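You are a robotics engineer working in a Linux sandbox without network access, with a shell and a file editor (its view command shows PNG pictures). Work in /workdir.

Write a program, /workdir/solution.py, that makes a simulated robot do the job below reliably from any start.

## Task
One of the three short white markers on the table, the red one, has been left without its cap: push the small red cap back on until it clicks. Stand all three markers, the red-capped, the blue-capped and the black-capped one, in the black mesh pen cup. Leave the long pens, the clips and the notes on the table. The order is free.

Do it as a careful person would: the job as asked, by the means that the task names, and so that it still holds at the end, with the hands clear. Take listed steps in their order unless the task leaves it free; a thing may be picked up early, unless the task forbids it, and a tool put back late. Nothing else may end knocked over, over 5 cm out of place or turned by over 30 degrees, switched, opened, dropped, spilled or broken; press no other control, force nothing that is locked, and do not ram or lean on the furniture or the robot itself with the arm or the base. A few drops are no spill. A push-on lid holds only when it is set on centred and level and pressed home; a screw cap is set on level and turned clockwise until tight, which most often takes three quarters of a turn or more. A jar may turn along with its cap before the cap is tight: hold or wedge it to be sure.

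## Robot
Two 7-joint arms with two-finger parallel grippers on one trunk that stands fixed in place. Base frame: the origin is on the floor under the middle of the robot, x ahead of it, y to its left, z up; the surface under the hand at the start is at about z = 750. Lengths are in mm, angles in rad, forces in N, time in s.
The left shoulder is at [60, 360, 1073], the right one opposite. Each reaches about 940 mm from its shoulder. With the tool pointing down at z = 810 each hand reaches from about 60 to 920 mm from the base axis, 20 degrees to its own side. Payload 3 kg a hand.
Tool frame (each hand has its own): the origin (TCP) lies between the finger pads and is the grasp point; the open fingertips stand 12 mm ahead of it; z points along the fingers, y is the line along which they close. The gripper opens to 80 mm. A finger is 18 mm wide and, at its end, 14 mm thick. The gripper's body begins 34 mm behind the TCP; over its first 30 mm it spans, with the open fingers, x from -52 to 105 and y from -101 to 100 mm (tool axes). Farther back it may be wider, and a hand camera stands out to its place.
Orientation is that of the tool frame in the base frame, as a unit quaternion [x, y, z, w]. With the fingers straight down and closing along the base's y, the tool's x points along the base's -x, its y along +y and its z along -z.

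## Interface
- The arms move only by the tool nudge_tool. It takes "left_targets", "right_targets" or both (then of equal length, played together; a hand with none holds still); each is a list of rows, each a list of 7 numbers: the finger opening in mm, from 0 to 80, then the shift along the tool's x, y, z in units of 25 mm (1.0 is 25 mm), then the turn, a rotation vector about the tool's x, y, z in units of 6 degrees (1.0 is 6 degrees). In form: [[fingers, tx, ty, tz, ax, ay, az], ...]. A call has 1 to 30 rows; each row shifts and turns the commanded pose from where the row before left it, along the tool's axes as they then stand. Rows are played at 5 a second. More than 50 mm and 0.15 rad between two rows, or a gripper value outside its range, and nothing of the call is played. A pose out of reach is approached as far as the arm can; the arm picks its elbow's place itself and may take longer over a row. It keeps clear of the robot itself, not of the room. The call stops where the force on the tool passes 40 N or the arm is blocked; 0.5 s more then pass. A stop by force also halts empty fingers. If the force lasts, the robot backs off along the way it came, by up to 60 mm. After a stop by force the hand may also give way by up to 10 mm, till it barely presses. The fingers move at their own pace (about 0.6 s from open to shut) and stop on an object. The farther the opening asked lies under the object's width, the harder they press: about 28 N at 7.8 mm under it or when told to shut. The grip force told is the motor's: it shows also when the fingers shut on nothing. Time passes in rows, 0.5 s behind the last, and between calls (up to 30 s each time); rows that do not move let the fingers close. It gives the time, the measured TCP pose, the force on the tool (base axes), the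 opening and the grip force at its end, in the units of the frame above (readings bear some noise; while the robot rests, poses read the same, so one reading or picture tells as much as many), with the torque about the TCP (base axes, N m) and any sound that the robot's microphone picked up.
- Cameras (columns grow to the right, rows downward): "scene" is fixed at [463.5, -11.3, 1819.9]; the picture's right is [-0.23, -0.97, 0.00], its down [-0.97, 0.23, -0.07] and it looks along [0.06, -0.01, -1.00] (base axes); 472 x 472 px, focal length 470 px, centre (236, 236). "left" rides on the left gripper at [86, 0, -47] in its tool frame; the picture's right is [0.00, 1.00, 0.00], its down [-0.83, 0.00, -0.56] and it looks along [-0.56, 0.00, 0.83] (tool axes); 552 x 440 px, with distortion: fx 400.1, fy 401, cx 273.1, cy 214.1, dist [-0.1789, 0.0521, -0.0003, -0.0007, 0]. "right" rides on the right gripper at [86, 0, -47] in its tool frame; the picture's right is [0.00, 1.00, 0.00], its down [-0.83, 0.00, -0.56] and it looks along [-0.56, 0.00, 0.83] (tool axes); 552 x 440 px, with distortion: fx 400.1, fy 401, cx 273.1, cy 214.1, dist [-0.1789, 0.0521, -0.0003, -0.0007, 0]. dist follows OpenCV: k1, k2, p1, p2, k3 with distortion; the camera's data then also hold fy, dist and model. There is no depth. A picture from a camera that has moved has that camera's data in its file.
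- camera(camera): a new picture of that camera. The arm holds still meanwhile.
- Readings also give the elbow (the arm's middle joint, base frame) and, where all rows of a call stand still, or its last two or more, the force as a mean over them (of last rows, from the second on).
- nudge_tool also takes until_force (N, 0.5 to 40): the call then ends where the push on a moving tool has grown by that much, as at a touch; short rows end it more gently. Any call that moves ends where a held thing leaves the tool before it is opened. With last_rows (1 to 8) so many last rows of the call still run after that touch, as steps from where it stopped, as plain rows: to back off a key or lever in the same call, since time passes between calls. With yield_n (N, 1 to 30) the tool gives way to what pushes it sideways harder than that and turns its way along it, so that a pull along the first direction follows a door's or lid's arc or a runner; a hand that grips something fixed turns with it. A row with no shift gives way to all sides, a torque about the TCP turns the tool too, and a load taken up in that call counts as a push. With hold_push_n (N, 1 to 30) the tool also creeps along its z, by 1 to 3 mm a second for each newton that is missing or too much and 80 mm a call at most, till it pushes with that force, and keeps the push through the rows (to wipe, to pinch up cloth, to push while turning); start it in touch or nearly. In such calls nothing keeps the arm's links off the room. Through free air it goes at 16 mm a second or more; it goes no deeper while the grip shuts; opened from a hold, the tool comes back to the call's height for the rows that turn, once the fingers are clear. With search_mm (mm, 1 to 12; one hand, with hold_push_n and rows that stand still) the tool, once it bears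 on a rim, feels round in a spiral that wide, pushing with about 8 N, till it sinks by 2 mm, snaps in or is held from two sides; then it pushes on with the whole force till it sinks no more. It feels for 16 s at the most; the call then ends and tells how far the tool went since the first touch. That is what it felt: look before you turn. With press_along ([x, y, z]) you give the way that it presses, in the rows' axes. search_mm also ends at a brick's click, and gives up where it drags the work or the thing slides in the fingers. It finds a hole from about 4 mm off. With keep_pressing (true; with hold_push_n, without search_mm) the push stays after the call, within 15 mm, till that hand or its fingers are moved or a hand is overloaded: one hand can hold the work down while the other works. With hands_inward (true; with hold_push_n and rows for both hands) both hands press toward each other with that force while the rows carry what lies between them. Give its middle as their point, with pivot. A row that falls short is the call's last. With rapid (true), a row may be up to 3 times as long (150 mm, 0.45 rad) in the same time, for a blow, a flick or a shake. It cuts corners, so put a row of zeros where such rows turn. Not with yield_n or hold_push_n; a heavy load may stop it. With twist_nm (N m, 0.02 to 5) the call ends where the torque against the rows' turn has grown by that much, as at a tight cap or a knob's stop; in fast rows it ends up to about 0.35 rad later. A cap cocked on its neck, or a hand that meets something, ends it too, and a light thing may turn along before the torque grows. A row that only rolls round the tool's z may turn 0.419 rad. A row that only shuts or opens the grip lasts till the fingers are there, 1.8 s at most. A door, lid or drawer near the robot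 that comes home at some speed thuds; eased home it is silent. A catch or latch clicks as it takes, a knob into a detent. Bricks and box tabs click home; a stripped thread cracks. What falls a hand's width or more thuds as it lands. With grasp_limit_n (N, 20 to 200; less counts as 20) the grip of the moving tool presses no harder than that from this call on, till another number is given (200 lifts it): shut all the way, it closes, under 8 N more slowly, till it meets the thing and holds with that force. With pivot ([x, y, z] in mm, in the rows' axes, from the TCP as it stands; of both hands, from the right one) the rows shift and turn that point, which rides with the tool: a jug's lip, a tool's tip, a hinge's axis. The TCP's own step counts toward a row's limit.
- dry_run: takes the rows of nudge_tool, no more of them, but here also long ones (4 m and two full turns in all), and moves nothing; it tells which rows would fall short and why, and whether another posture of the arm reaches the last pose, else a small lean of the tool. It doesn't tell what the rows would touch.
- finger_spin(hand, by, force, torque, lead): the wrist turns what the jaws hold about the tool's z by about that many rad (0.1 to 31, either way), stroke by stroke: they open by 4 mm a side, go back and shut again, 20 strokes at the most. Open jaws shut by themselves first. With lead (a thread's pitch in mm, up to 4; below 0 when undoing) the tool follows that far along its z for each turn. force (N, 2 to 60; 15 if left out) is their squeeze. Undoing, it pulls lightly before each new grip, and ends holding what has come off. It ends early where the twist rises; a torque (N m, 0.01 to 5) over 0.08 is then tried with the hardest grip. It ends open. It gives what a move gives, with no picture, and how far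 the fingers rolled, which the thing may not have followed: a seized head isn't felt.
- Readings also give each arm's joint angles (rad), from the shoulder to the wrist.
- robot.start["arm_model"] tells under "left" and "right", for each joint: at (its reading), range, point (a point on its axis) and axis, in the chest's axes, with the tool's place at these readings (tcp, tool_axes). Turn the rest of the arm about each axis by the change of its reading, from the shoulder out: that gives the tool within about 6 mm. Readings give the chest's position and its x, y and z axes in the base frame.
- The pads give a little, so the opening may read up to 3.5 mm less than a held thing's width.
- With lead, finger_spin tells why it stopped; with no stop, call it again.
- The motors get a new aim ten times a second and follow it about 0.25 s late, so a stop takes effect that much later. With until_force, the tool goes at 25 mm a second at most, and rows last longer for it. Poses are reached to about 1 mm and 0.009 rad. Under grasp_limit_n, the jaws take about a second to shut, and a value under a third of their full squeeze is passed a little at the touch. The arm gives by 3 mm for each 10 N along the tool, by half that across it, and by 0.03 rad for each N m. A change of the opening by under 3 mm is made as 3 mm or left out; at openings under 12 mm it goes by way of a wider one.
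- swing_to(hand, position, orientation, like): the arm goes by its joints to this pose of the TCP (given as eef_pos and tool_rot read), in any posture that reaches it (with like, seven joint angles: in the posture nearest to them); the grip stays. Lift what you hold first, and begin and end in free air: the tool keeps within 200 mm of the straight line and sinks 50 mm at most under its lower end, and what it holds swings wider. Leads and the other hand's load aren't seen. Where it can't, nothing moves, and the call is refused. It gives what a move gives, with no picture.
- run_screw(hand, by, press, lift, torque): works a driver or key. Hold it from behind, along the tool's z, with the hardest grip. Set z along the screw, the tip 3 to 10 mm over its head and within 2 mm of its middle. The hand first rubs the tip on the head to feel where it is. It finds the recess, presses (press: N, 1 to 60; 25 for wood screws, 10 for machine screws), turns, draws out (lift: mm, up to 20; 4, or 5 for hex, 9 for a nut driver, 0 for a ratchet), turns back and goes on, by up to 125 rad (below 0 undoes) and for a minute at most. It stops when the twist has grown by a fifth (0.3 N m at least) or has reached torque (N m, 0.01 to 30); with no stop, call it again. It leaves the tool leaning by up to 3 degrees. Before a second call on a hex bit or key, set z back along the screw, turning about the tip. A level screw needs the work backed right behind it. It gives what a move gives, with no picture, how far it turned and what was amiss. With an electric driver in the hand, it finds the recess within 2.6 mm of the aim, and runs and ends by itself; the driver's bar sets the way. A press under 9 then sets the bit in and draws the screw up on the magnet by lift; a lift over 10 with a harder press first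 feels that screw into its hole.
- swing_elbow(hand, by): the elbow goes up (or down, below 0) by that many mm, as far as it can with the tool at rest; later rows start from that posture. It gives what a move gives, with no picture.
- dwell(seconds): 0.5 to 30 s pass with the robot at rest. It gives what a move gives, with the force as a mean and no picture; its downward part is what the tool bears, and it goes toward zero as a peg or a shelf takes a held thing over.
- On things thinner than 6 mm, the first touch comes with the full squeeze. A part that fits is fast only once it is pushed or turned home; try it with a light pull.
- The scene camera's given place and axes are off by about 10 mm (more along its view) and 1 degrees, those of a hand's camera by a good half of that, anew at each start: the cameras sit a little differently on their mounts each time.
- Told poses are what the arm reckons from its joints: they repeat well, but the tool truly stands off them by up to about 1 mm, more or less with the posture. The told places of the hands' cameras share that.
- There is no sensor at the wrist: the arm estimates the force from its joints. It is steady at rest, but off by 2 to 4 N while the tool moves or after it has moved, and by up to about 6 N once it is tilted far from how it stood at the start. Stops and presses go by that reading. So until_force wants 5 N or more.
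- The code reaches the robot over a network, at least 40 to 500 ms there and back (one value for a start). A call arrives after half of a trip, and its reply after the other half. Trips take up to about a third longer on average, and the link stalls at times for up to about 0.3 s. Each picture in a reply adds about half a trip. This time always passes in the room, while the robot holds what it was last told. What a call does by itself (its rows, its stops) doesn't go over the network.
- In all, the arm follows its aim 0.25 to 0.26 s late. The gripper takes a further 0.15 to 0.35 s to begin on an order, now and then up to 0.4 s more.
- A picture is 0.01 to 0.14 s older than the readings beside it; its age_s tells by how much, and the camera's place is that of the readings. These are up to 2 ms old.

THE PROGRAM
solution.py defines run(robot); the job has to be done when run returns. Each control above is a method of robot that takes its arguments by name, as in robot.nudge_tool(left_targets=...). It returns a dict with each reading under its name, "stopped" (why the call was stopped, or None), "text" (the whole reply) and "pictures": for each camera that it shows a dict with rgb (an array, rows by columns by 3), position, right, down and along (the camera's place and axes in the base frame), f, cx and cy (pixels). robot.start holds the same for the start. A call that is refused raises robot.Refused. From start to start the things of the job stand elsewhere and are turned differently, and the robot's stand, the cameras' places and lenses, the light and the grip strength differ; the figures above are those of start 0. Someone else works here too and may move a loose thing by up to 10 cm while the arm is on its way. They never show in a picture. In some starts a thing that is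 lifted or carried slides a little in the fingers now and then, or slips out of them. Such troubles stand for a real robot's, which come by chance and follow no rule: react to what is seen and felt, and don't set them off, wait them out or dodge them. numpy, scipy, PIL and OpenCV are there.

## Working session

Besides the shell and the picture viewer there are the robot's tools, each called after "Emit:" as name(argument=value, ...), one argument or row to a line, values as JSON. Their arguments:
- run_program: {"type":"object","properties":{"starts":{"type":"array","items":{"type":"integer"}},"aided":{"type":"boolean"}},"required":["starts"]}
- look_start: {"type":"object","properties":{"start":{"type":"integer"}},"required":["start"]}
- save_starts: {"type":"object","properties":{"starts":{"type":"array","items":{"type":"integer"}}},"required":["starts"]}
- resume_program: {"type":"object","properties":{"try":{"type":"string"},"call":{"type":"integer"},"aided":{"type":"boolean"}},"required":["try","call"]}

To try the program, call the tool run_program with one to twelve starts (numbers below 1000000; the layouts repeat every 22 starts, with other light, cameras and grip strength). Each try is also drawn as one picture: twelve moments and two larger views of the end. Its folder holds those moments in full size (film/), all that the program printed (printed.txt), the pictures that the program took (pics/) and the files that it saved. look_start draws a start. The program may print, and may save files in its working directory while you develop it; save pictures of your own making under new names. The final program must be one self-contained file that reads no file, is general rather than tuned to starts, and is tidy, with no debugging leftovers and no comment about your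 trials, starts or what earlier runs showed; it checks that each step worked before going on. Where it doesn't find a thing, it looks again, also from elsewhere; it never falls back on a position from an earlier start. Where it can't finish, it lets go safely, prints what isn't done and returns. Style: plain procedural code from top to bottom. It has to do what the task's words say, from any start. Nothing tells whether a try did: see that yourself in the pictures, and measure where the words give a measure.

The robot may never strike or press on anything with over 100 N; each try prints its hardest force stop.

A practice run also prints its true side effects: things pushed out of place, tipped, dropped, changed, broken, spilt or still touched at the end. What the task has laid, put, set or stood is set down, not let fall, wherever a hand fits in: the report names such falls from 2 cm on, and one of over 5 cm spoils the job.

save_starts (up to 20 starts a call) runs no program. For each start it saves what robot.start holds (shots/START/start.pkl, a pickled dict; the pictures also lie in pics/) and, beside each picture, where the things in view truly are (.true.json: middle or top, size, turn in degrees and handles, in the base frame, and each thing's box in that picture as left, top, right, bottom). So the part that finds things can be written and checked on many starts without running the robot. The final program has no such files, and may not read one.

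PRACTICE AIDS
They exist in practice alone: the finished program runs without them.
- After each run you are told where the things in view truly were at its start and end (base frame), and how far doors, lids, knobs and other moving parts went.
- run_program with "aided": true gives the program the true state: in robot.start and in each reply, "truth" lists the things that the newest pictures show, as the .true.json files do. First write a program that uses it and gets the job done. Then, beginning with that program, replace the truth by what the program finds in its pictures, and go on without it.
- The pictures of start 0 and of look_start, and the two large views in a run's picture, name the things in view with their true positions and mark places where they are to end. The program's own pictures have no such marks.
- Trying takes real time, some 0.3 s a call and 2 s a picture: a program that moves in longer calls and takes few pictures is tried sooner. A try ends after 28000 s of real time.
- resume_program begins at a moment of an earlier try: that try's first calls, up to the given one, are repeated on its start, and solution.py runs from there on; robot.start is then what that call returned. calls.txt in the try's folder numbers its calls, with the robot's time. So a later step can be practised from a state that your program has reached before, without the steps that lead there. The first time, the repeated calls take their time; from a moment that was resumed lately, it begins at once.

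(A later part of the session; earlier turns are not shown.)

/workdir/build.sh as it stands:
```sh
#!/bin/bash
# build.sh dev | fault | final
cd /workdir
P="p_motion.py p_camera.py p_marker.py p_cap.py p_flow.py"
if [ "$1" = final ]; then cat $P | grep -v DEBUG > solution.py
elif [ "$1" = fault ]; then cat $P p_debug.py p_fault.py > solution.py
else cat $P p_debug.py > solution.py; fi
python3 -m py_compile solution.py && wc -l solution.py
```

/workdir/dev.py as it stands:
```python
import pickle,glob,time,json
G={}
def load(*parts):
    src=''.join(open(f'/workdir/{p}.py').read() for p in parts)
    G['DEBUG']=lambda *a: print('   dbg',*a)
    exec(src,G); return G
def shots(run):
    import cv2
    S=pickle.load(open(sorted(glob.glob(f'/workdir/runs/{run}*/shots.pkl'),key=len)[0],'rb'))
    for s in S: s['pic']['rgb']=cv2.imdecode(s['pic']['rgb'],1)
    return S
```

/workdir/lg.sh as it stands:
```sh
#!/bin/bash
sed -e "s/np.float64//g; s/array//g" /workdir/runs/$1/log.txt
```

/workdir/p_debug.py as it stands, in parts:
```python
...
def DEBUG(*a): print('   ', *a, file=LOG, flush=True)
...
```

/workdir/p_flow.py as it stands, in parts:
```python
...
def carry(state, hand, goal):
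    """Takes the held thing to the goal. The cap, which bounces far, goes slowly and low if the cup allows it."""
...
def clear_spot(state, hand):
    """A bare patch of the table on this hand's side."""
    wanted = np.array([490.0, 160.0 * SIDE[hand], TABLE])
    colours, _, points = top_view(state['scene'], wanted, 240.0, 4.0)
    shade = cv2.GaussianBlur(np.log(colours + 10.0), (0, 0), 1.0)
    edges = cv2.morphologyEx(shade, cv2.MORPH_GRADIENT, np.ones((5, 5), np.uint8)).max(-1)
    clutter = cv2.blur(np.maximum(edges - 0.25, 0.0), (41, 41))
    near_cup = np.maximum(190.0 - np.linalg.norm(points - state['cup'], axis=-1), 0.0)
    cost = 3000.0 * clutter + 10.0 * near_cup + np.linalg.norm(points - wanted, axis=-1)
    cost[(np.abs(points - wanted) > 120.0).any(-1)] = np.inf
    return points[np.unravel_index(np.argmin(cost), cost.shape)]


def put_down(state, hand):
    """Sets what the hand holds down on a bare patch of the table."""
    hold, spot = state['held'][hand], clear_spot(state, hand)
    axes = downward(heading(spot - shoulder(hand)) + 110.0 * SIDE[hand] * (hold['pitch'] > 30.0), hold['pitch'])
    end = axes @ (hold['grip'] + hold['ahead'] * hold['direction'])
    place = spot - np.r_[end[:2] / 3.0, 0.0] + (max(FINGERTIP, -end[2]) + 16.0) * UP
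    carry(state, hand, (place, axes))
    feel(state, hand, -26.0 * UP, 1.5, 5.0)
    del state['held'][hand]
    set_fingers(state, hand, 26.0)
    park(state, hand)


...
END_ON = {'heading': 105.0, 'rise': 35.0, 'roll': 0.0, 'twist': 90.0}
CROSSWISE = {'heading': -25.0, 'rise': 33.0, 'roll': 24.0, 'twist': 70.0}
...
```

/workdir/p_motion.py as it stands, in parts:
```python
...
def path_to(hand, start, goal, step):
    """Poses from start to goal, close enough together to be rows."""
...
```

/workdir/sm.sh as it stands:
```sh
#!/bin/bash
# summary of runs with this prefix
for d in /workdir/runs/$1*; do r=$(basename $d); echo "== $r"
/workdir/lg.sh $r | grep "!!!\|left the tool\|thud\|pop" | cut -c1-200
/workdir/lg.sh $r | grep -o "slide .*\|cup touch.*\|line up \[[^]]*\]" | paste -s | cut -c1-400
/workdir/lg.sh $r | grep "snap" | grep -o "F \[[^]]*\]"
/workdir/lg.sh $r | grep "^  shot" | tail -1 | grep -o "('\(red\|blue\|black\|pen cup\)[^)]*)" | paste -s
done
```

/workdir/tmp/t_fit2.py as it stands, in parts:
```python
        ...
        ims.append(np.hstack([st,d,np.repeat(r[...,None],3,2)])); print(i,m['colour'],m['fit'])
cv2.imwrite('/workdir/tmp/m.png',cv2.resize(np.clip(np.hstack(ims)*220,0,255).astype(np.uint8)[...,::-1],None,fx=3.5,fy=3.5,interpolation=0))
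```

```bash
cd /workdir
./sm.sh 016; for r in 016_start88 016_start102; do echo == $r; ./lg.sh $r | awk '/=== attempt red/{f=1} f' | grep "^[0-9]\|attempt\|setback\|line up\|^    cap " | grep -v "park<\|view_place\|hover_over\|stand_in_cup\|pick_up_marker" | sed -e 's/, .error.*//' | cut -c1-165 | head -75; done | head -120
```

```text
== 016_start102
210.1 carry<put_down l [498.4  56.3 801.6] e [   8.1 -107.6   15.5] 81.1 F [-0.1, 2.5, 0.6] w [(0.0, 29.0), (29.6, 0.1)] q7 1.574  stopped in row 13 (left hand): the held thing left the tool; the comm
    !!! setback stopped in row 13 (left hand): the held thing left the tool; the commanded pose is now the measured one
slide -2.25	cup touch True [-0.9 -2.1  0.6] True	slide -2.25	cup touch True [-0.3 -1.8  0. ] True	line up [-5.5  1.1 -4.4]	line up [ 0.   0.4 -0.4]	slide -1.0	cup touch True [-0.2 -1.   2.3] True
F [12.9, -5.1, 10.1]
('red', [654, 26, 797], 125.0, 25)	('pen cup', [672, 29, 799], -167.0, 0)	('blue', [665, 45, 798], 128.0, 24)	('black', [655, 37, 798], 177.0, 20)
== 016_start88
306.3 carry<meet l [503.3  82.3 795.1] e [ -4.3  20.9 -35.2] 40.3 F [-1.9, 1.2, 1.9] w [(0.0, 27.3), (8.9, 34.8)] q7 0.562  stopped in row 19 (left hand): the held thing left the tool; the commanded 
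    !!! setback stopped in row 19 (left hand): the held thing left the tool; the commanded pose is now the measured one
slide -1.5	cup touch True [-2.1 -0.3  1.5] True	slide -2.5	cup touch True [-1.4 -0.2 -0.2] True	line up [-4.2  3.9  0.6]	line up [0.8 0.5 0.2]	slide -0.5	cup touch True [-2.3  0.1  1.2] True
F [2.3, -4.2, 7.5]
('red', [734, 134, 798], 134.0, 23)	('pen cup', [752, 140, 799], -78.0, 0)	('blue', [741, 156, 798], 136.0, 24)	('black', [732, 146, 799], -179.0, 18)
== 016_start88
    === attempt red {'black': 1, 'blue': 1, 'red': 1} {'black', 'blue'}
    cap {'middle': ([508.1, -29.8, 763. ]), 'mouth': ([-0., -0., -1.])
    cap {'middle': ([508. , -29.6, 763. ]), 'mouth': ([-0., -0., -1.])
206.9 relocate l [508.8 -28.8 885.4] e [0.8 0.8 0.4] 0.3 F [-1.5, 1.3, 1.1] w [(14.1, 0.0), (29.6, 0.0)] q7 -0.173  
208.3 close_on<relocate l [507.9 -29.4 885.4] e [-0.1  0.2  0. ] 0.6 F [-1.2, 0.2, -0.2] w [(26.3, 0.0), (29.6, 0.1)] q7 -0.169  
213.8 feel<close_on l [507.6 -30.5 770.1] e [-0.4 -0.9 -0.9] 0.0 F [-1.1, -1.3, -0.3] w [(26.3, 0.1), (29.6, 0.0)] q7 -0.061  
215.1 set_fingers<close_on l [507.5 -30.6 770.1] e [-0.1 -0.1  0. ] 0.0 F [-1.2, -1.6, -0.2] w [(9.6, 35.4), (29.6, 0.2)] q7 -0.061  
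216.7 close_on<relocate l [507.6 -30.2 802.1] e [0.1 0.4 0. ] 0.0 F [1.0, -1.1, 1.0] w [(9.6, 35.2), (29.6, 0.1)] q7 -0.075  
221.6 carry<put_down l [493.3 144.3 804.7] e [  2.9 -19.8  18.9] 33.4 F [-0.1, 0.1, 1.7] w [(9.6, 34.8), (29.6, 0.1)] q7 2.072  
223.7 carry<put_down l [491.  163.3 782. ] e [ 0.6 -0.8  0.2] 0.2 F [-3.4, -0.6, 1.3] w [(9.6, 34.6), (29.6, 0.1)] q7 1.74  
226.7 feel<put_down l [490.7 163.7 769.3] e [-0.3  0.4 13.3] 0.1 F [-3.3, 0.7, 1.4] w [(9.6, 35.3), (29.6, 0.1)] q7 1.73  stopped in row 11 (left hand): the force on
228.0 set_fingers<put_down l [490.7 163.6 769.2] e [ 0.  -0.1 -0.1] 0.2 F [-3.2, 0.7, 1.3] w [(25.5, 0.0), (29.6, 0.1)] q7 1.73  
    === attempt red {'black': 1, 'blue': 1, 'red': 2} {'black', 'blue'}
    cap {'middle': ([486.3, 163.2, 755.5]), 'mouth': ([-0.1, -1. ,  0. ])
    cap {'middle': ([485.8, 163.2, 755.5]), 'mouth': ([-0.1, -1. ,  0. ])
273.3 feel<close_on r [ 814.  -174.8  767.2] e [ 0.1 -0.6 -1.4] 0.0 F [1.1, -2.1, 0.2] w [(25.5, 0.1), (25.5, 0.0)] q7 1.443  
275.2 feel<close_on r [ 814.3 -174.6  764.3] e [ 0.3  0.2 11.1] 0.0 F [1.3, -1.9, -0.3] w [(25.5, 0.0), (25.5, 0.3)] q7 1.442  stopped in row 6 (right hand): the for
276.5 set_fingers<close_on r [ 814.3 -174.6  764.3] e [0. 0. 0.] 0.0 F [1.4, -2.1, -0.8] w [(25.5, 0.0), (8.9, 35.1)] q7 1.442  
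284.2 carry<wait_aside r [ 571.6 -285.   884.8] e [ 0.4 -0.6 -0.3] 0.2 F [-0.9, -0.4, 0.4] w [(25.5, 0.0), (8.9, 35.1)] q7 -0.92  
286.9 carry<wait_aside r [ 469.8 -331.1  884.8] e [-0.2 -1.1 -0.2] 0.3 F [0.8, 0.3, 0.4] w [(25.5, 0.1), (8.9, 35.3)] q7 -2.192  
290.6 pick_up_cap l [486.7 168.4 884.7] e [ 0.5  0.5 -0.3] 0.5 F [-1.5, 0.5, 1.9] w [(33.7, 0.2), (8.9, 35.3)] q7 1.709  
    cap {'middle': ([486.6, 164.7, 755.5]), 'mouth': ([-0.1, -1. ,  0. ])
292.4 pick_up_cap l [488.3 168.2 810.3] e [ 1.5 -1.3  0.3] 0.3 F [-1.9, 1.3, 3.8] w [(33.7, 0.1), (8.9, 34.7)] q7 1.808  
    cap {'middle': ([486.2, 163.7, 755.5]), 'mouth': ([-0.1, -1. ,  0. ])
294.2 close_on<pick_up_cap l [487.2 167.9 809.5] e [ 0.7 -0.6  0.2] 0.5 F [-1.3, 1.7, 1.8] w [(25.5, 0.0), (8.9, 34.9)] q7 1.812  
296.7 feel<close_on l [486.4 167.9 770.4] e [-0.1 -0.6  1.3] 0.5 F [-1.8, 0.7, 3.1] w [(25.5, 0.1), (8.9, 34.9)] q7 1.833  
298.9 feel<close_on l [486.3 169.1 763.7] e [-0.1  1.2  7.3] 0.2 F [-2.3, -1.3, 1.9] w [(25.5, 0.2), (8.9, 34.9)] q7 1.833  stopped in row 7 (left hand): the force o
300.4 set_fingers<close_on l [486.3 169.  763.6] e [ 0.  -0.1 -0.1] 0.0 F [-2.2, -1.6, 1.4] w [(9.2, 35.5), (8.9, 35.4)] q7 1.833  
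301.9 close_on<pick_up_cap l [486.  168.6 795.6] e [-0.3 -0.4  0. ] 0.2 F [-2.1, 1.0, 1.7] w [(9.2, 34.9), (8.9, 35.1)] q7 1.824  
306.3 carry<meet l [503.3  82.3 795.1] e [ -4.3  20.9 -35.2] 40.3 F [-1.9, 1.2, 1.9] w [(0.0, 27.3), (8.9, 34.8)] q7 0.562  stopped in row 19 (left hand): the held t
    !!! setback stopped in row 19 (left hand): the held thing left the tool; the commanded pose is now the measured one
307.2 set_fingers<clear_hands l [503.2  82.2 795.2] e [-0.1 -0.1  0.1] 0.1 F [0.1, 0.8, 0.0] w [(0.0, 27.1), (8.9, 34.9)] q7 0.565  
308.6 set_fingers<clear_hands l [503.2  82.2 795.2] e [0. 0. 0.] 0.0 F [0.0, 0.8, 0.0] w [(25.9, 0.0), (8.9, 35.1)] q7 0.565  
309.5 set_fingers<clear_hands r [ 470.1 -330.1  884.8] e [0. 0. 0.] 0.0 F [0.2, 0.2, 0.5] w [(25.9, 0.1), (8.9, 34.8)] q7 -2.187  
318.4 carry<put_down r [ 485.  -149.7  778.4] e [-0.5  0.7  0.4] 0.1 F [1.0, 0.3, 0.5] w [(25.9, 0.1), (8.9, 35.2)] q7 0.396  
321.3 feel<put_down r [ 485.4 -150.4  764.7] e [ 0.4 -0.7 12.3] 0.0 F [0.0, 0.0, 0.7] w [(25.9, 0.0), (8.9, 34.9)] q7 0.407  stopped in row 11 (right hand): the forc
322.7 set_fingers<put_down r [ 485.4 -150.4  764.8] e [0.  0.  0.1] 0.0 F [0.0, 0.1, 0.7] w [(25.9, 0.1), (25.9, 0.2)] q7 0.407  
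    === attempt red {'black': 1, 'blue': 1, 'red': 3} {'black', 'blue'}
    cap {'middle': ([490.6,  76.4, 755.5]), 'mouth': ([-1. ,  0.1,  0. ])
    cap {'middle': ([490.3,  76.5, 755.5]), 'mouth': ([-1. ,  0.1,  0. ])
365.9 feel<close_on r [ 486.7 -148.   768.5] e [ 0.3  0.9 -0.1] 0.1 F [1.1, -0.2, -1.8] w [(25.9, 0.1), (25.9, 0.1)] q7 0.424  
367.5 feel<close_on r [ 487.5 -147.6  764.6] e [ 0.8  0.4 10.1] 0.0 F [1.4, -0.5, -0.4] w [(25.9, 0.0), (25.9, 0.2)] q7 0.426  stopped in row 4 (right hand): the for
368.8 set_fingers<close_on r [ 486.7 -147.9  764.5] e [-0.8 -0.3 -0.1] 0.0 F [-0.2, -0.5, -0.7] w [(25.9, 0.0), (8.9, 35.2)] q7 0.428  
376.0 carry<wait_aside r [ 469.5 -329.8  885. ] e [-0.5  0.2  0. ] 0.3 F [0.1, 1.3, 1.0] w [(25.9, 0.1), (8.9, 35.4)] q7 -1.651  
378.9 pick_up_cap l [494.   74.9 884.5] e [-1.  -1.  -0.5] 0.1 F [-1.8, 0.8, 1.5] w [(34.0, 0.0), (8.9, 34.8)] q7 0.757  
    cap {'middle': ([491.4,  76.4, 755.5]), 'mouth': ([-1. ,  0.1,  0. ])
380.6 pick_up_cap l [496.6  74.6 810.6] e [ 0.5 -1.2  0.6] 0.2 F [-1.0, 0.8, 0.4] w [(34.0, 0.0), (8.9, 35.1)] q7 0.862  
    cap {'middle': ([490.4,  76.7, 755.5]), 'mouth': ([-1. ,  0.1,  0. ])
382.4 close_on<pick_up_cap l [494.7  76.6 810.5] e [-0.4  0.6  0.4] 0.5 F [-0.8, -0.6, 2.2] w [(25.9, 0.0), (8.9, 34.7)] q7 0.864  
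384.9 feel<close_on l [496.   75.  768.8] e [ 0.9 -1.  -0.3] 0.0 F [-1.0, 0.2, 2.3] w [(25.9, 0.1), (8.9, 34.9)] q7 0.913  
387.0 feel<close_on l [495.1  75.  763.5] e [-0.9  0.   8.7] 0.0 F [-1.2, 0.5, 1.7] w [(25.9, 0.0), (8.9, 34.7)] q7 0.944  stopped in row 6 (left hand): the force on
388.5 set_fingers<close_on l [495.6  75.9 763.7] e [0.5 0.9 0.2] 0.6 F [-0.8, -0.4, 1.0] w [(10.0, 34.8), (8.9, 35.1)] q7 0.948  
390.0 close_on<pick_up_cap l [495.7  75.2 795.9] e [ 0.1 -0.7  0.2] 0.0 F [0.4, 0.3, 1.8] w [(10.0, 34.6), (8.9, 35.0)] q7 0.939  
395.0 carry<meet l [508.   62.  882.1] e [ 0.4  0.5 -0.3] 0.2 F [-4.2, -0.1, 1.0] w [(10.0, 35.3), (8.9, 34.6)] q7 -0.737  
396.6 carry<wait_aside r [ 470.1 -198.3  885. ] e [0.1 1.7 0. ] 0.3 F [-0.2, 0.9, -1.9] w [(10.0, 34.9), (8.9, 35.3)] q7 -1.691  
401.4 meet<push_cap_on r [415.6  88.2 829.3] e [-0.2 -2.8 -0.6] 0.1 F [-1.7, 0.9, 2.2] w [(10.0, 35.2), (8.9, 35.2)] q7 -0.063  
402.9 feel<meet l [496.9  67.1 874.2] e [ 0.4 -0.2  0.2] 0.1 F [-3.4, -1.6, -0.6] w [(10.0, 35.4), (8.9, 34.8)] q7 -0.836  
    line up [-4.2  3.9  0.6] [-5.8 -0.4] [13.  -3.6]
404.8 line_up_cap<push_cap_on l [491.7  65.5 870.6] e [-0.1  0.8 -0.7] 0.1 F [-2.8, 0.1, 0.2] w [(10.0, 35.6), (8.9, 35.1)] q7 -0.838  
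    line up [0.8 0.5 0.2] [-5.8 -0.3] [ 8.2 -0.2]
408.4 feel<push_cap_on l [475.5  72.6 859.3] e [ 0.1 -0.1 -0.3] 0.1 F [-3.8, -1.4, 1.7] w [(10.0, 34.9), (8.9, 34.7)] q7 -0.855  
409.8 push_cap_on l [474.2  72.8 858.5] e [ 0.2 -0.5  0.3] 0.0 F [-3.3, -2.0, 1.9] w [(10.0, 35.3), (8.9, 35.3)] q7 -0.857  
411.1 push_cap_on l [473.1  73.6 857.4] e [ 0.4  0.1 -0. ] 0.0 F [-4.1, -0.2, 3.3] w [(10.0, 34.7), (8.9, 34.8)] q7 -0.859  
412.4 push_cap_on l [472.   74.3 856.5] e [ 0.4 -0.   0.2] 0.1 F [-3.0, -0.9, 2.8] w [(10.0, 35.0), (8.9, 35.1)] q7 -0.86  
413.8 push_cap_on l [471.   74.8 855.5] e [ 0.5 -0.2  0.1] 0.0 F [-0.9, -1.9, 3.2] w [(10.0, 35.2), (8.9, 35.1)] q7 -0.862  
415.1 push_cap_on l [470.7  75.3 855.1] e [ 1.2 -0.2  0.7] 0.2 F [0.9, -2.8, 5.4] w [(10.0, 34.4), (8.9, 35.2)] q7 -0.864  
416.4 push_cap_on l [469.7  76.3 854.2] e [0.5 0.3 0.2] 0.1 F [1.8, -3.9, 6.6] w [(10.0, 34.9), (8.9, 34.4)] q7 -0.866  
417.7 push_cap_on l [468.2  76.7 853.7] e [ 0.  -0.3  0.6] 0.2 F [2.3, -4.2, 7.5] w [(10.0, 34.6), (8.9, 34.9)] q7 -0.867 snap 
419.1 set_fingers<push_cap_on l [465.8  76.8 851.5] e [-2.4  0.1 -2.2] 0.5 F [-3.8, -0.7, 0.8] w [(44.0, 0.1), (8.9, 34.9)] q7 -0.871  
420.6 push_cap_on l [499.3 119.4 863.9] e [0.2 0.6 0.3] 0.0 F [-3.7, -0.2, -0.1] w [(44.0, 0.1), (8.9, 35.0)] q7 -0.878  
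431.7 carry<wait_aside r [450.5 -96.8 885.1] e [-0.  -0.2 -0.1] 0.2 F [-2.3, 0.4, -1.4] w [(44.0, 0.0), (8.9, 35.0)] q7 0.033  
435.4 carry<wait_aside r [ 471.  -199.6  885.4] e [1.  0.4 0.4] 0.4 F [-0.8, -0.1, -0.3] w [(44.0, 0.1), (8.9, 34.9)] q7 1.07  
438.4 meet<hand_over r [485.1  15.  799.3] e [ 0.2  0.5 -0.3] 0.3 F [-2.2, -2.2, 0.2] w [(44.0, 0.0), (8.9, 35.0)] q7 0.576  
441.4 meet<hand_over l [458.9 109.  855.6] e [-0.7  0.2 -0.7] 0.1 F [-3.0, 1.0, 2.7] w [(44.0, 0.0), (8.9, 34.9)] q7 0.133  
442.7 feel<meet l [462.4  96.9 846.3] e [ 0.3 -0.2 -0.7] 0.2 F [-3.4, 2.3, 3.2] w [(44.0, 0.0), (8.9, 34.6)] q7 0.127  
== 016_start102
    === attempt red {'black': 1, 'blue': 1, 'red': 1} {'black', 'blue'}
    cap {'middle': ([508.1, -79.3, 763. ]), 'mouth': ([-0., -0., -1.])
    cap {'middle': ([509.6, -79.2, 763. ]), 'mouth': ([-0., -0., -1.])
197.9 relocate l [509.3 -77.9 885.3] e [-0.3  1.3  0.3] 0.3 F [0.7, 1.0, 1.3] w [(14.2, 0.1), (29.6, 0.0)] q7 -0.133  
199.2 close_on<relocate l [509.5 -79.5 885.3] e [-0.1 -0.3  0. ] 0.4 F [-0.2, 3.0, 0.7] w [(26.2, 0.0), (29.6, 0.0)] q7 -0.143  
204.4 feel<close_on l [509.4 -79.5 769.7] e [-0.2 -0.3 -1.3] 0.0 F [0.7, 1.8, 0.5] w [(26.2, 0.1), (29.6, 0.1)] q7 -0.084  
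205.6 set_fingers<close_on l [509.7 -79.5 770. ] e [0.3 0.  0.3] 0.6 F [0.7, 1.9, 1.2] w [(9.8, 38.7), (29.6, 0.0)] q7 -0.082  
206.9 close_on<relocate l [509.7 -79.6 802. ] e [ 0.  -0.1  0. ] 0.6 F [-0.3, 1.6, 0.3] w [(9.8, 39.1), (29.6, 0.1)] q7 -0.084  
210.1 carry<put_down l [498.4  56.3 801.6] e [   8.1 -107.6   15.5] 81.1 F [-0.1, 2.5, 0.6] w [(0.0, 29.0), (29.6, 0.1)] q7 1.574  stopped in row 13 (left hand): the
    !!! setback stopped in row 13 (left hand): the held thing left the tool; the commanded pose is now the measured one
210.8 set_fingers<clear_hands l [498.4  56.6 801.6] e [0.  0.3 0. ] 0.0 F [1.2, 2.4, 0.4] w [(0.0, 28.9), (29.6, 0.0)] q7 1.574  
212.2 set_fingers<clear_hands l [498.4  56.6 801.6] e [0. 0. 0.] 0.0 F [1.2, 2.5, 0.4] w [(26.0, 0.0), (29.6, 0.1)] q7 1.574  
213.0 set_fingers<clear_hands r [ 401.2 -430.  1000.1] e [0. 0. 0.] 0.0 F [-1.8, -0.9, 0.7] w [(26.0, 0.0), (29.6, 0.0)] q7 -0.365  
213.7 set_fingers<clear_hands r [ 401.2 -430.  1000.2] e [0.  0.  0.1] 0.0 F [-1.9, -0.9, 0.7] w [(26.0, 0.0), (29.6, 0.2)] q7 -0.365  
    === attempt red {'black': 1, 'blue': 1, 'red': 2} {'black', 'blue'}
    cap {'middle': ([530.4,   9.7, 755.5]), 'mouth': ([0.2, 1. , 0. ])
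    cap {'middle': ([531.7,  10.4, 755.5]), 'mouth': ([0.2, 1. , 0. ])
257.4 feel<close_on r [ 814.5 -222.   769.9] e [0.1 0.8 1.3] 0.0 F [-0.2, -0.9, 2.2] w [(26.0, 0.1), (25.6, 0.1)] q7 1.375  
259.2 feel<close_on r [ 814.5 -222.2  765.9] e [ 0.  -0.2 10. ] 0.0 F [-1.0, -0.6, 3.5] w [(26.0, 0.1), (25.6, 0.1)] q7 1.374  stopped in row 6 (right hand): the for
260.5 set_fingers<close_on r [ 814.6 -222.3  766. ] e [ 0.1 -0.1  0.1] 0.0 F [-0.9, -0.6, 3.4] w [(26.0, 0.0), (8.8, 39.2)] q7 1.374  
268.0 carry<wait_aside r [ 571.7 -298.8  885.8] e [ 0.4 -0.6  0.7] 0.1 F [-1.1, -0.4, 0.4] w [(26.0, 0.0), (8.7, 39.0)] q7 -0.979  
270.9 carry<wait_aside r [ 470.9 -330.3  885.3] e [ 0.9 -0.3  0.3] 0.1 F [-1.9, 0.4, 0.8] w [(26.0, 0.1), (8.7, 38.8)] q7 -2.192  
275.3 pick_up_cap l [529.9   5.5 884.6] e [ 0.1 -0.6 -0.4] 0.1 F [-1.3, 0.4, 1.2] w [(34.0, 0.2), (8.7, 39.1)] q7 -0.661  
    cap {'middle': ([533.3,   9.9, 755.5]), 'mouth': ([0.2, 1. , 0. ])
276.8 pick_up_cap l [531.9   6.8 810.7] e [0.5 1.2 0.7] 0.2 F [1.7, 0.9, 0.1] w [(34.0, 0.1), (8.7, 38.4)] q7 -0.628  
    cap {'middle': ([533.2,  10.4, 755.5]), 'mouth': ([0.2, 1. , 0. ])
277.7 close_on<pick_up_cap l [531.7   7.  810.4] e [0.4 0.9 0.2] 0.3 F [3.4, 0.2, 0.8] w [(34.0, 0.1), (8.7, 39.0)] q7 -0.621  
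280.1 feel<close_on l [530.9   6.3 769.9] e [-0.4  0.2  0.8] 0.1 F [0.8, -0.2, 1.9] w [(34.0, 0.0), (8.7, 39.0)] q7 -0.602  
282.1 feel<close_on l [530.9   6.4 764.3] e [0.  0.1 8.4] 0.1 F [1.2, 0.4, 1.1] w [(34.0, 0.1), (8.7, 38.5)] q7 -0.6  stopped in row 7 (left hand): the force on the 
283.2 set_fingers<close_on l [530.9   6.4 764.4] e [0.  0.  0.1] 0.0 F [0.9, 0.7, 1.0] w [(9.7, 39.0), (8.7, 38.7)] q7 -0.6  
284.6 close_on<pick_up_cap l [530.3   6.4 797. ] e [-0.6  0.   0.6] 0.0 F [-0.1, 0.3, 0.3] w [(9.7, 39.2), (8.7, 39.2)] q7 -0.613  
289.2 carry<meet l [469.5  71.7 881.7] e [ 1.2  1.1 -0.5] 0.7 F [-0.6, 0.9, 0.1] w [(9.7, 39.1), (8.7, 38.9)] q7 -0.684  
290.6 carry<wait_aside r [ 470.5 -199.6  885.2] e [0.5 0.4 0.2] 0.2 F [-1.6, 0.4, 1.8] w [(9.7, 39.0), (8.7, 38.4)] q7 -1.819  
295.8 meet<push_cap_on r [375.2  97.8 832.2] e [-1.4 -0.8  0.4] 0.1 F [-1.8, 3.3, 0.7] w [(9.7, 39.0), (8.7, 39.3)] q7 -0.086  
297.1 feel<meet l [457.5  76.5 872.7] e [-0.3 -0.2 -0.5] 0.0 F [0.6, 1.6, -1.4] w [(9.7, 38.9), (8.7, 39.1)] q7 -0.796  
    line up [-5.5  1.1 -4.4] [-4.8 -1.8] [11.8 -0.8]
298.5 line_up_cap<push_cap_on l [450.1  77.4 872.9] e [0.  1.9 0.1] 0.1 F [0.3, -0.3, -0.9] w [(9.7, 38.6), (8.7, 38.7)] q7 -0.796  
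    line up [ 0.   0.4 -0.4] [-5.2 -1.8] [ 6.2 -0.1]
301.6 feel<push_cap_on l [433.6  85.4 861.8] e [0.1 1.3 1.4] 0.1 F [1.7, -0.9, -0.5] w [(9.7, 38.4), (8.7, 38.8)] q7 -0.815  
302.7 push_cap_on l [432.2  85.7 860.9] e [ 0.1 -0.4  0.2] 0.0 F [2.0, 2.0, -1.9] w [(9.7, 38.9), (8.7, 39.0)] q7 -0.815  
303.9 push_cap_on l [430.7  86.  859.7] e [ 0.  -0.4 -0.1] 0.0 F [0.1, 1.1, 0.0] w [(9.7, 38.8), (8.7, 39.2)] q7 -0.817  
305.1 push_cap_on l [429.9  86.4 858.9] e [ 0.7 -0.3  0.3] 0.0 F [3.1, 0.6, 1.8] w [(9.7, 38.7), (8.7, 38.9)] q7 -0.819  
306.2 push_cap_on l [429.   87.  858.4] e [ 0.6 -0.1  0.6] 0.2 F [5.1, -2.0, 2.2] w [(9.7, 39.2), (8.7, 39.4)] q7 -0.82  
```

```bash
cd /workdir && for r in 016_start88 016_start102; do ./lg.sh $r | grep "^  shot" | grep "line_up\|hand_over" | cut -c1-45 | paste -s; done
cat > tmp/m2.py <<'E'
import sys; sys.path.insert(0,'/workdir')
import dev, cv2, numpy as np
# m2.py tag cols scale count run...
tag,cols,sc,cnt=sys.argv[1],int(sys.argv[2]),float(sys.argv[3]),int(sys.argv[4]); ims=[]
for run in sys.argv[5:]:
    S=dev.shots(run)
    for i,s in [(i,s) for i,s in enumerate(S) if any(t in s['tag'] for t in tag.split(','))][-cnt:]:
        im=cv2.resize(np.ascontiguousarray(s['pic']['rgb'][...,::-1]),(int(552*sc),int(440*sc)),interpolation=cv2.INTER_AREA)
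        cv2.putText(im,f"{run[9:]}:{i} {s['cam']} {s['tag'][:12]}",(3,14),0,0.5,(0,255,255),1); ims.append(im)
while len(ims)%cols: ims.append(np.zeros_like(ims[0]))
cv2.imwrite('/workdir/tmp/m.png',np.vstack([np.hstack(ims[i:i+cols]) for i in range(0,len(ims),cols)]))
E
python3 tmp/m2.py line_up,hand_over 3 0.8 3 016_start88 016_start102
```

```text
  shot 6 right hand_over [('red', [809, -156,	  shot 13 right hand_over [('red', [809, -156	  shot 36 right line_up_cap<push_cap_on [('re	  shot 37 left line_up_cap<push_cap_on [('red	  shot 38 right line_up_cap<push_cap_on [('re	  shot 39 left line_up_cap<push_cap_on [('red	  shot 40 right hand_over [('red', [478, 36, 
  shot 6 right hand_over [('red', [809, -206,	  shot 13 right hand_over [('red', [809, -206	  shot 28 right line_up_cap<push_cap_on [('re	  shot 29 left line_up_cap<push_cap_on [('red	  shot 30 right line_up_cap<push_cap_on [('re	  shot 31 left line_up_cap<push_cap_on [('red	  shot 32 right hand_over [('red', [481, 36, 
```

View /workdir/tmp/m.png

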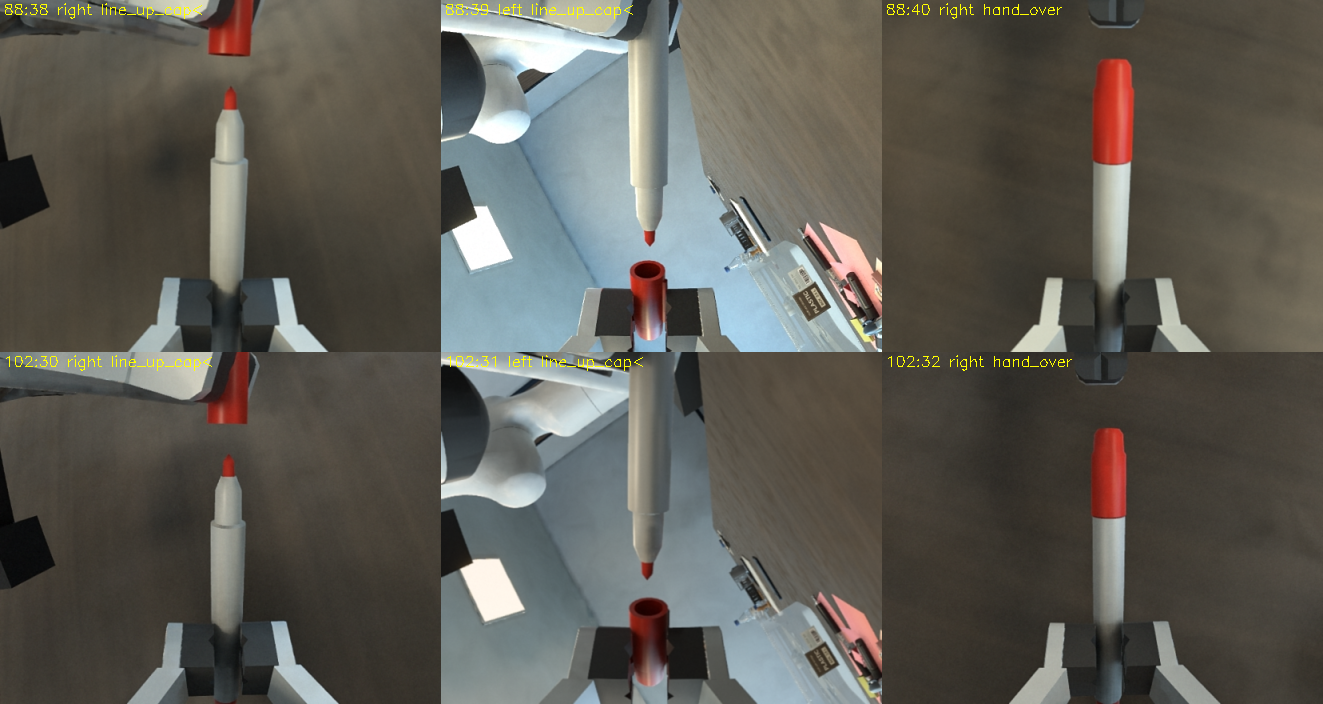

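```bash
cd /workdir && python3 - <<'E'
s=open('p_flow.py').read()
def rep(a,b,n=1):
    global s
    assert s.count(a)==n,(a,s.count(a))
    s=s.replace(a,b)
rep("(hold['pitch'] > 30.0)","(hold['pitch'] > 45.0)")
rep("np.maximum(190.0 - np.linalg.norm(points - state['cup']","np.maximum(210.0 - np.linalg.norm(points - state['cup']")
open('p_flow.py','w').write(s)
E
cat > p_fault.py <<'E'

# ---- practice only: let go of a thing on purpose, to exercise the recovery
FAULTS = {723: ('left', 'travel<hover_over_cup<stand_in_cup', 1, 0.9)}
_play = play; _count = [0]
def play(state, hand, goals, step=40.0, **options):
    cup = [t for t in TRUE.get('now', []) if t[0] == 'pen cup']
    if cup and 'fault' not in TRUE: TRUE['fault'] = next((v for k, v in FAULTS.items() if abs(k - cup[0][1][0]) < 3), None)
    f = sys._getframe(1); names = []
    while f: names.append(f.f_code.co_name); f = f.f_back
    fault = TRUE.get('fault')
    if fault and hand == fault[0] and fault[1] in '<'.join(names[:5]) and hand in state['held']:
        _count[0] += 1
        if _count[0] == fault[2]:
            poses = [p for a, b in zip([state['pose'][hand], *goals], goals) for p in path_to(hand, a, b, step)]
            _play(state, hand, poses[:max(1, int(len(poses) * fault[3]))], 48.0)
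            DEBUG('### injected drop', fault)
            for o in (22.0, 0.0):
                state['opening'][hand] = o; _play(state, hand, [state['pose'][hand]])
            return 'the held thing left the tool (injected)'
    return _play(state, hand, goals, step, **options)
E
./build.sh fault
```

```text
1141 solution.py
```

Emit:
run_program(
  starts=[45,77,95,99],
  aided=true,
)

```text
start 45: the program ran to its end; ended at 458 s after 178 calls; force stops 0; side effects: none; picture: runs/017_start45/film.png
truly, at the start (base frame, mm): red marker middle [809.0, -156.0, 755.0], turned 15.0 degrees; pen cup middle [723.0, 290.0, 799.0], turned -38.0 degrees; blue marker middle [469.0, -135.0, 755.0], turned 0.0 degrees; black marker middle [543.0, 129.0, 755.0], turned -30.0 degrees; black pen button middle [571.0, -271.0, 756.0], slid to -0.0 (shut 0.0, open 7.0); gel pen middle [638.0, -242.0, 755.0], turned 113.0 degrees; memo note middle [607.0, -257.0, 750.0], its own corners [[588.0, -307.0, 750.0], [657.0, -276.0, 750.0], [627.0, -207.0, 750.0], [557.0, -237.0, 750.0]], 100% lying open; medium pink clip jaw middle [654.0, -215.0, 756.0], turned to -0.0 degrees (shut 0.0, open 36.0); medium binder clip middle [653.0, -215.0, 753.0], turned 58.0 degrees; pen cap middle [629.0, -169.0, 756.0], turned 84.0 degrees; black pen button middle [686.0, -185.0, 767.0], slid to -0.0 (shut 0.0, open 7.0); upper medium pink clip handle middle [666.0, -195.0, 754.0], turned to -0.0 degrees (shut 0.0, open 163.0); memo note middle [643.0, -182.0, 751.0], its own corners [[679.0, -142.0, 751.0], [603.0, -146.0, 751.0], [608.0, -222.0, 756.0], [683.0, -218.0, 750.0]], 100% lying open; memo note middle [596.0, -154.0, 750.0], its own corners [[628.0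, -198.0, 750.0], [639.0, -123.0, 750.0], [564.0, -111.0, 750.0], [553.0, -186.0, 750.0]], 100% lying open; lower medium pink clip handle middle [666.0, -196.0, 752.0], turned to -0.0 degrees (shut 0.0, open 163.0); memo note middle [696.0, -270.0, 750.0], its own corners [[735.0, -234.0, 750.0], [659.0, -231.0, 750.0], [657.0, -307.0, 750.0], [733.0, -310.0, 750.0]], 100% lying open
truly, at the end (base frame, mm): red marker middle [708.0, 281.0, 797.0], turned 142.0 degrees; pen cup middle [723.0, 290.0, 799.0], turned -37.0 degrees; blue marker middle [711.0, 303.0, 797.0], turned 149.0 degrees; black marker middle [705.0, 292.0, 798.0], turned 110.0 degrees; black pen button middle [571.0, -272.0, 756.0], slid to -0.0 (shut 0.0, open 7.0); marker cap middle [691.0, 294.0, 835.0], turned 110.0 degrees; marker cap middle [694.0, 304.0, 833.0], turned 149.0 degrees; marker cap middle [691.0, 284.0, 832.0], turned 169.0 degrees; memo note middle [607.0, -257.0, 750.0], its own corners [[588.0, -307.0, 750.0], [657.0, -276.0, 750.0], [627.0, -207.0, 750.0], [557.0, -237.0, 750.0]], 100% lying open; gel pen middle [638.0, -242.0, 755.0], turned 113.0 degrees; storage box middle [728.0, -439.0, 798.0], turned -87.0 degrees; storage box lid middle [737.0, -584.0, 827.0], turned to 182.3 degrees (shut 0.0, open 182.0); medium pink clip jaw middle [654.0, -215.0, 756.0], turned to -0.0 degrees (shut 0.0, open 36.0); medium binder clip middle [653.0, -215.0, 753.0], turned 58.0 degrees; memo note middle [696.0, -270.0, 750.0], its own corners [[735.0, -234.0, 750.0], [659.0, -231.0, 750.0], [657.0, -307.0, 750.0], [733.0, -310.0, 750.0]], 100% lying open; memo note middle [596.0, -154.0, 750.0], its own corners [[628.0, -198.0, 750.0], [639.0, -123.0, 750.0], [564.0, -111.0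, 750.0], [553.0, -186.0, 750.0]], 100% lying open
truly, parts that move: black pen button slides from 0 (shut) to 7 (open) mm: -0 at the start, -0 to -0 on the way, -0 at the end; medium pink clip jaw turns from 0 (shut) to 36 (open) degrees: -0 at the start, -0 to -0 on the way, -0 at the end; upper medium pink clip handle turns from 0 (shut) to 163 (open) degrees: -0 at the start, -0 to -0 on the way, -0 at the end; lower medium pink clip handle turns from 0 (shut) to 163 (open) degrees: -0 at the start, -0 to -0 on the way, -0 at the end; storage box lid turns from 0 (shut) to 182 (open) degrees: 182.3 at the start, 182.3 to 182.3 on the way, 182.3 at the end; black pen refill slides from 0 (shut) to 7 (open) mm: -0 at the start, -0 to -0 on the way, -0 at the end; clear pen refill slides from 0 (shut) to 7 (open) mm: -0 at the start, -0 to -0 on the way, -0 at the end; small pink clip jaw turns from 0 (shut) to 36 (open) degrees: -0 at the start, -0 to -0 on the way, -0 at the end
Starting over: the held thing left the tool (injected)
All three markers are in the cup.

start 77: the program ran to its end; ended at 335 s after 144 calls; force stops 0; side effects: none; picture: runs/017_start77/film.png
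truly, at the start (base frame, mm): red marker middle [809.0, -106.0, 755.0], turned 15.0 degrees; pen cup middle [902.0, 219.0, 799.0], turned -52.0 degrees; blue marker middle [469.0, -85.0, 755.0], turned 0.0 degrees; black marker middle [543.0, 179.0, 755.0], turned -30.0 degrees; black pen button middle [571.0, -222.0, 756.0], slid to -0.0 (shut 0.0, open 7.0); memo note middle [607.0, -207.0, 750.0], its own corners [[588.0, -257.0, 750.0], [657.0, -226.0, 750.0], [627.0, -157.0, 750.0], [557.0, -187.0, 750.0]], 100% lying open; gel pen middle [638.0, -192.0, 755.0], turned 113.0 degrees; medium pink clip jaw middle [654.0, -165.0, 756.0], turned to -0.0 degrees (shut 0.0, open 36.0); medium binder clip middle [653.0, -165.0, 753.0], turned 58.0 degrees; pen cap middle [629.0, -121.0, 757.0], turned -95.0 degrees; black pen button middle [685.0, -136.0, 767.0], slid to -0.0 (shut 0.0, open 7.0); memo note middle [596.0, -104.0, 750.0], its own corners [[628.0, -148.0, 750.0], [639.0, -73.0, 750.0], [564.0, -61.0, 750.0], [553.0, -136.0, 750.0]], 100% lying open; upper medium pink clip handle middle [666.0, -146.0, 754.0], turned to -0.0 degrees (shut 0.0, open 163.0); memo note middle [643.0, -131.0, 751.0], its own corners [[679.0, -91.0, 751.0], [604.0, -95.0, 751.0], [608.0, -170.0, 756.0], [683.0, -167.0, 750.0]], 100% lying open; lower medium pink clip handle middle [666.0, -146.0, 752.0], turned to -0.0 degrees (shut 0.0, open 163.0); memo note middle [696.0, -220.0, 750.0], its own corners [[735.0, -184.0, 750.0], [659.0, -181.0, 750.0], [657.0, -257.0, 750.0], [733.0, -260.0, 750.0]], 100% lying open
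truly, at the end (base frame, mm): red marker middle [886.0, 208.0, 798.0], turned 136.0 degrees; pen cup middle [902.0, 219.0, 799.0], turned -52.0 degrees; blue marker middle [892.0, 231.0, 796.0], turned 140.0 degrees; black marker middle [884.0, 220.0, 798.0], turned -167.0 degrees; black pen button middle [571.0, -222.0, 756.0], slid to -0.0 (shut 0.0, open 7.0); storage box lid middle [737.0, -534.0, 827.0], turned to 182.3 degrees (shut 0.0, open 182.0); memo note middle [607.0, -207.0, 750.0], its own corners [[588.0, -257.0, 750.0], [657.0, -226.0, 750.0], [627.0, -157.0, 750.0], [557.0, -187.0, 750.0]], 100% lying open; storage box middle [728.0, -389.0, 798.0], turned -87.0 degrees; gel pen middle [638.0, -192.0, 755.0], turned 113.0 degrees; phone middle [590.0, -732.0, 754.0], turned 84.0 degrees; memo note middle [696.0, -220.0, 750.0], its own corners [[735.0, -184.0, 750.0], [659.0, -181.0, 750.0], [657.0, -257.0, 750.0], [733.0, -260.0, 750.0]], 100% lying open; medium pink clip jaw middle [654.0, -165.0, 756.0], turned to -0.0 degrees (shut 0.0, open 36.0); medium binder clip middle [653.0, -165.0, 753.0], turned 58.0 degrees
truly, parts that move: black pen button slides from 0 (shut) to 7 (open) mm: -0 at the start, -0 to -0 on the way, -0 at the end; medium pink clip jaw turns from 0 (shut) to 36 (open) degrees: -0 at the start, -0 to -0 on the way, -0 at the end; upper medium pink clip handle turns from 0 (shut) to 163 (open) degrees: -0 at the start, -0 to -0 on the way, -0 at the end; lower medium pink clip handle turns from 0 (shut) to 163 (open) degrees: -0 at the start, -0 to -0 on the way, -0 at the end; storage box lid turns from 0 (shut) to 182 (open) degrees: 182.3 at the start, 182.3 to 182.3 on the way, 182.3 at the end; clear pen button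 slides from 0 (shut) to 7 (open) mm: -0 at the start, -0 to -0 on the way, -0 at the end; clear pen refill slides from 0 (shut) to 7 (open) mm: -0 at the start, -0 to -0 on the way, -0 at the end; small pink clip jaw turns from 0 (shut) to 36 (open) degrees: -0 at the start, -0 to -0 on the way, -0 at the end
All three markers are in the cup.

start 95: the program ran to its end; ended at 336 s after 147 calls; force stops 0; side effects: none; picture: runs/017_start95/film.png
truly, at the start (base frame, mm): red marker middle [759.0, -106.0, 755.0], turned 15.0 degrees; pen cup middle [781.0, 132.0, 799.0], turned 31.0 degrees; blue marker middle [419.0, -85.0, 755.0], turned 0.0 degrees; black marker middle [493.0, 179.0, 755.0], turned -30.0 degrees; marker cap middle [513.0, 213.0, 755.0], turned -30.0 degrees; storage box middle [678.0, -389.0, 798.0], turned -87.0 degrees; gel pen middle [588.0, -192.0, 755.0], turned 113.0 degrees; large green clip jaw middle [672.0, -210.0, 758.0], turned to -0.0 degrees (shut 0.0, open 36.0); memo note middle [646.0, -220.0, 750.0], its own corners [[685.0, -184.0, 750.0], [609.0, -181.0, 750.0], [607.0, -257.0, 750.0], [683.0, -260.0, 750.0]], 100% lying open; memo note middle [557.0, -207.0, 750.0], its own corners [[538.0, -257.0, 750.0], [607.0, -226.0, 750.0], [577.0, -157.0, 750.0], [507.0, -187.0, 750.0]], 100% lying open; large binder clip middle [672.0, -211.0, 754.0], turned 110.0 degrees; medium pink clip jaw middle [604.0, -165.0, 756.0], turned to -0.0 degrees (shut 0.0, open 36.0); upper large green clip handle middle [662.0, -183.0, 754.0], turned to -0.0 degrees (shut 0.0, open 162.0); black pen button middle [635.0, -134.0, 767.0], slid to -0.0 (shut 0.0, open 7.0); black pen refill middle [650.0, -168.0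, 756.0], slid to -0.0 (shut 0.0, open 7.0); medium binder clip middle [603.0, -165.0, 753.0], turned 58.0 degrees
truly, at the end (base frame, mm): red marker middle [764.0, 127.0, 798.0], turned 131.0 degrees; pen cup middle [781.0, 133.0, 799.0], turned 30.0 degrees; blue marker middle [771.0, 149.0, 797.0], turned 134.0 degrees; black marker middle [763.0, 140.0, 798.0], turned 174.0 degrees; black pen button middle [521.0, -222.0, 756.0], slid to -0.0 (shut 0.0, open 7.0); storage box lid middle [687.0, -534.0, 827.0], turned to 182.3 degrees (shut 0.0, open 182.0); storage box middle [678.0, -389.0, 798.0], turned -87.0 degrees; memo note middle [557.0, -207.0, 750.0], its own corners [[538.0, -257.0, 750.0], [607.0, -226.0, 750.0], [577.0, -157.0, 750.0], [507.0, -187.0, 750.0]], 100% lying open; gel pen middle [588.0, -192.0, 755.0], turned 113.0 degrees; memo note middle [646.0, -220.0, 750.0], its own corners [[685.0, -184.0, 750.0], [609.0, -181.0, 750.0], [607.0, -257.0, 750.0], [683.0, -260.0, 750.0]], 100% lying open; medium pink clip jaw middle [604.0, -165.0, 756.0], turned to -0.0 degrees (shut 0.0, open 36.0); phone middle [540.0, -732.0, 754.0], turned 84.0 degrees; medium binder clip middle [603.0, -165.0, 753.0], turned 58.0 degrees; large green clip jaw middle [672.0, -210.0, 758.0], turned to -0.0 degrees (shut 0.0, open 36.0); large binder clip middle [672.0, -211.0, 754.0], turned 110.0 degrees; pen cap middle [579.0, -120.0, 757.0], turned 84.0 degrees
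truly, parts that move: large green clip jaw turns from 0 (shut) to 36 (open) degrees: -0 at the start, -0 to -0 on the way, -0 at the end; medium pink clip jaw turns from 0 (shut) to 36 (open) degrees: -0 at the start, -0 to -0 on the way, -0 at the end; upper large green clip handle turns from 0 (shut) to 162 (open) degrees: -0 at the start, -0 to -0 on the way, -0 at the end; black pen button slides from 0 (shut) to 7 (open) mm: -0 at the start, -0 to -0 on the way, -0 at the end; black pen refill slides from 0 (shut) to 7 (open) mm: -0 at the start, -0 to -0 on the way, -0 at the end; storage box lid turns from 0 (shut) to 182 (open) degrees: 182.3 at the start, 182.3 to 182.3 on the way, 182.3 at the end; upper medium pink clip handle turns from 0 (shut) to 163 (open) degrees: -0 at the start, -0 to -0 on the way, -0 at the end; clear pen button slides from 0 (shut) to 7 (open) mm: -0 at the start, -0 to -0 on the way, -0 at the end
All three markers are in the cup.

start 99: the program ran to its end; ended at 333 s after 145 calls; force stops 0; side effects: none; picture: runs/017_start99/film.png
truly, at the start (base frame, mm): red marker middle [809.0, -106.0, 755.0], turned 15.0 degrees; pen cup middle [902.0, 219.0, 799.0], turned -52.0 degrees; blue marker middle [469.0, -85.0, 755.0], turned 0.0 degrees; black marker middle [543.0, 179.0, 755.0], turned -30.0 degrees; marker cap middle [563.0, 213.0, 755.0], turned -30.0 degrees; black pen button middle [685.0, -136.0, 767.0], slid to -0.0 (shut 0.0, open 7.0); gel pen middle [638.0, -192.0, 755.0], turned 113.0 degrees; black pen button middle [571.0, -222.0, 756.0], slid to -0.0 (shut 0.0, open 7.0); medium pink clip jaw middle [654.0, -165.0, 756.0], turned to -0.0 degrees (shut 0.0, open 36.0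); pen cap middle [630.0, -117.0, 756.0], turned 83.0 degrees; memo note middle [607.0, -207.0, 750.0], its own corners [[588.0, -257.0, 750.0], [657.0, -226.0, 750.0], [627.0, -157.0, 750.0], [557.0, -187.0, 750.0]], 100% lying open; medium binder clip middle [653.0, -166.0, 753.0], turned 58.0 degrees; upper medium pink clip handle middle [666.0, -146.0, 754.0], turned to -0.0 degrees (shut 0.0, open 163.0); memo note middle [643.0, -133.0, 751.0], its own corners [[678.0, -92.0, 751.0], [602.0, -98.0, 750.0], [609.0, -173.0, 756.0], [684.0, -168.0, 750.0]], 100% lying open; gel pen middle [644.0, -76.0, 761.0], turned -149.0 degrees; marker cap middle [510.0, 19.0, 763.0], turned -90.0 degrees
truly, at the end (base frame, mm): red marker middle [886.0, 210.0, 798.0], turned 144.0 degrees; pen cup middle [902.0, 219.0, 799.0], turned -52.0 degrees; blue marker middle [890.0, 233.0, 797.0], turned 141.0 degrees; black marker middle [882.0, 224.0, 799.0], turned -171.0 degrees; black pen button middle [571.0, -222.0, 756.0], slid to -0.0 (shut 0.0, open 7.0); storage box lid middle [737.0, -534.0, 827.0], turned to 182.3 degrees (shut 0.0, open 182.0); memo note middle [607.0, -207.0, 750.0], its own corners [[588.0, -257.0, 750.0], [657.0, -226.0, 750.0], [627.0, -157.0, 750.0], [557.0, -187.0, 750.0]], 100% lying open; storage box middle [728.0, -389.0, 798.0], turned -87.0 degrees; gel pen middle [638.0, -192.0, 755.0], turned 113.0 degrees; phone middle [590.0, -732.0, 754.0], turned 84.0 degrees; memo note middle [696.0, -220.0, 750.0], its own corners [[735.0, -184.0, 750.0], [659.0, -181.0, 750.0], [657.0, -257.0, 750.0], [733.0, -260.0, 750.0]], 100% lying open; medium pink clip jaw middle [654.0, -165.0, 756.0], turned to -0.0 degrees (shut 0.0, open 36.0); medium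 binder clip middle [653.0, -166.0, 753.0], turned 58.0 degrees
truly, parts that move: black pen button slides from 0 (shut) to 7 (open) mm: -0 at the start, -0 to -0 on the way, -0 at the end; medium pink clip jaw turns from 0 (shut) to 36 (open) degrees: -0 at the start, -0 to -0 on the way, -0 at the end; upper medium pink clip handle turns from 0 (shut) to 163 (open) degrees: -0 at the start, -0 to -0 on the way, -0 at the end; lower medium pink clip handle turns from 0 (shut) to 163 (open) degrees: -0 at the start, -0 to -0 on the way, -0 at the end; storage box lid turns from 0 (shut) to 182 (open) degrees: 182.3 at the start, 182.3 to 182.3 on the way, 182.3 at the end; clear pen button slides from 0 (shut) to 7 (open) mm: -0 at the start, -0 to -0 on the way, -0 at the end; black pen refill slides from 0 (shut) to 7 (open) mm: -0 at the start, -0 to -0 on the way, -0 at the end; clear pen refill slides from 0 (shut) to 7 (open) mm: -0 at the start, -0 to -0 on the way, -0 at the end
All three markers are in the cup.
```

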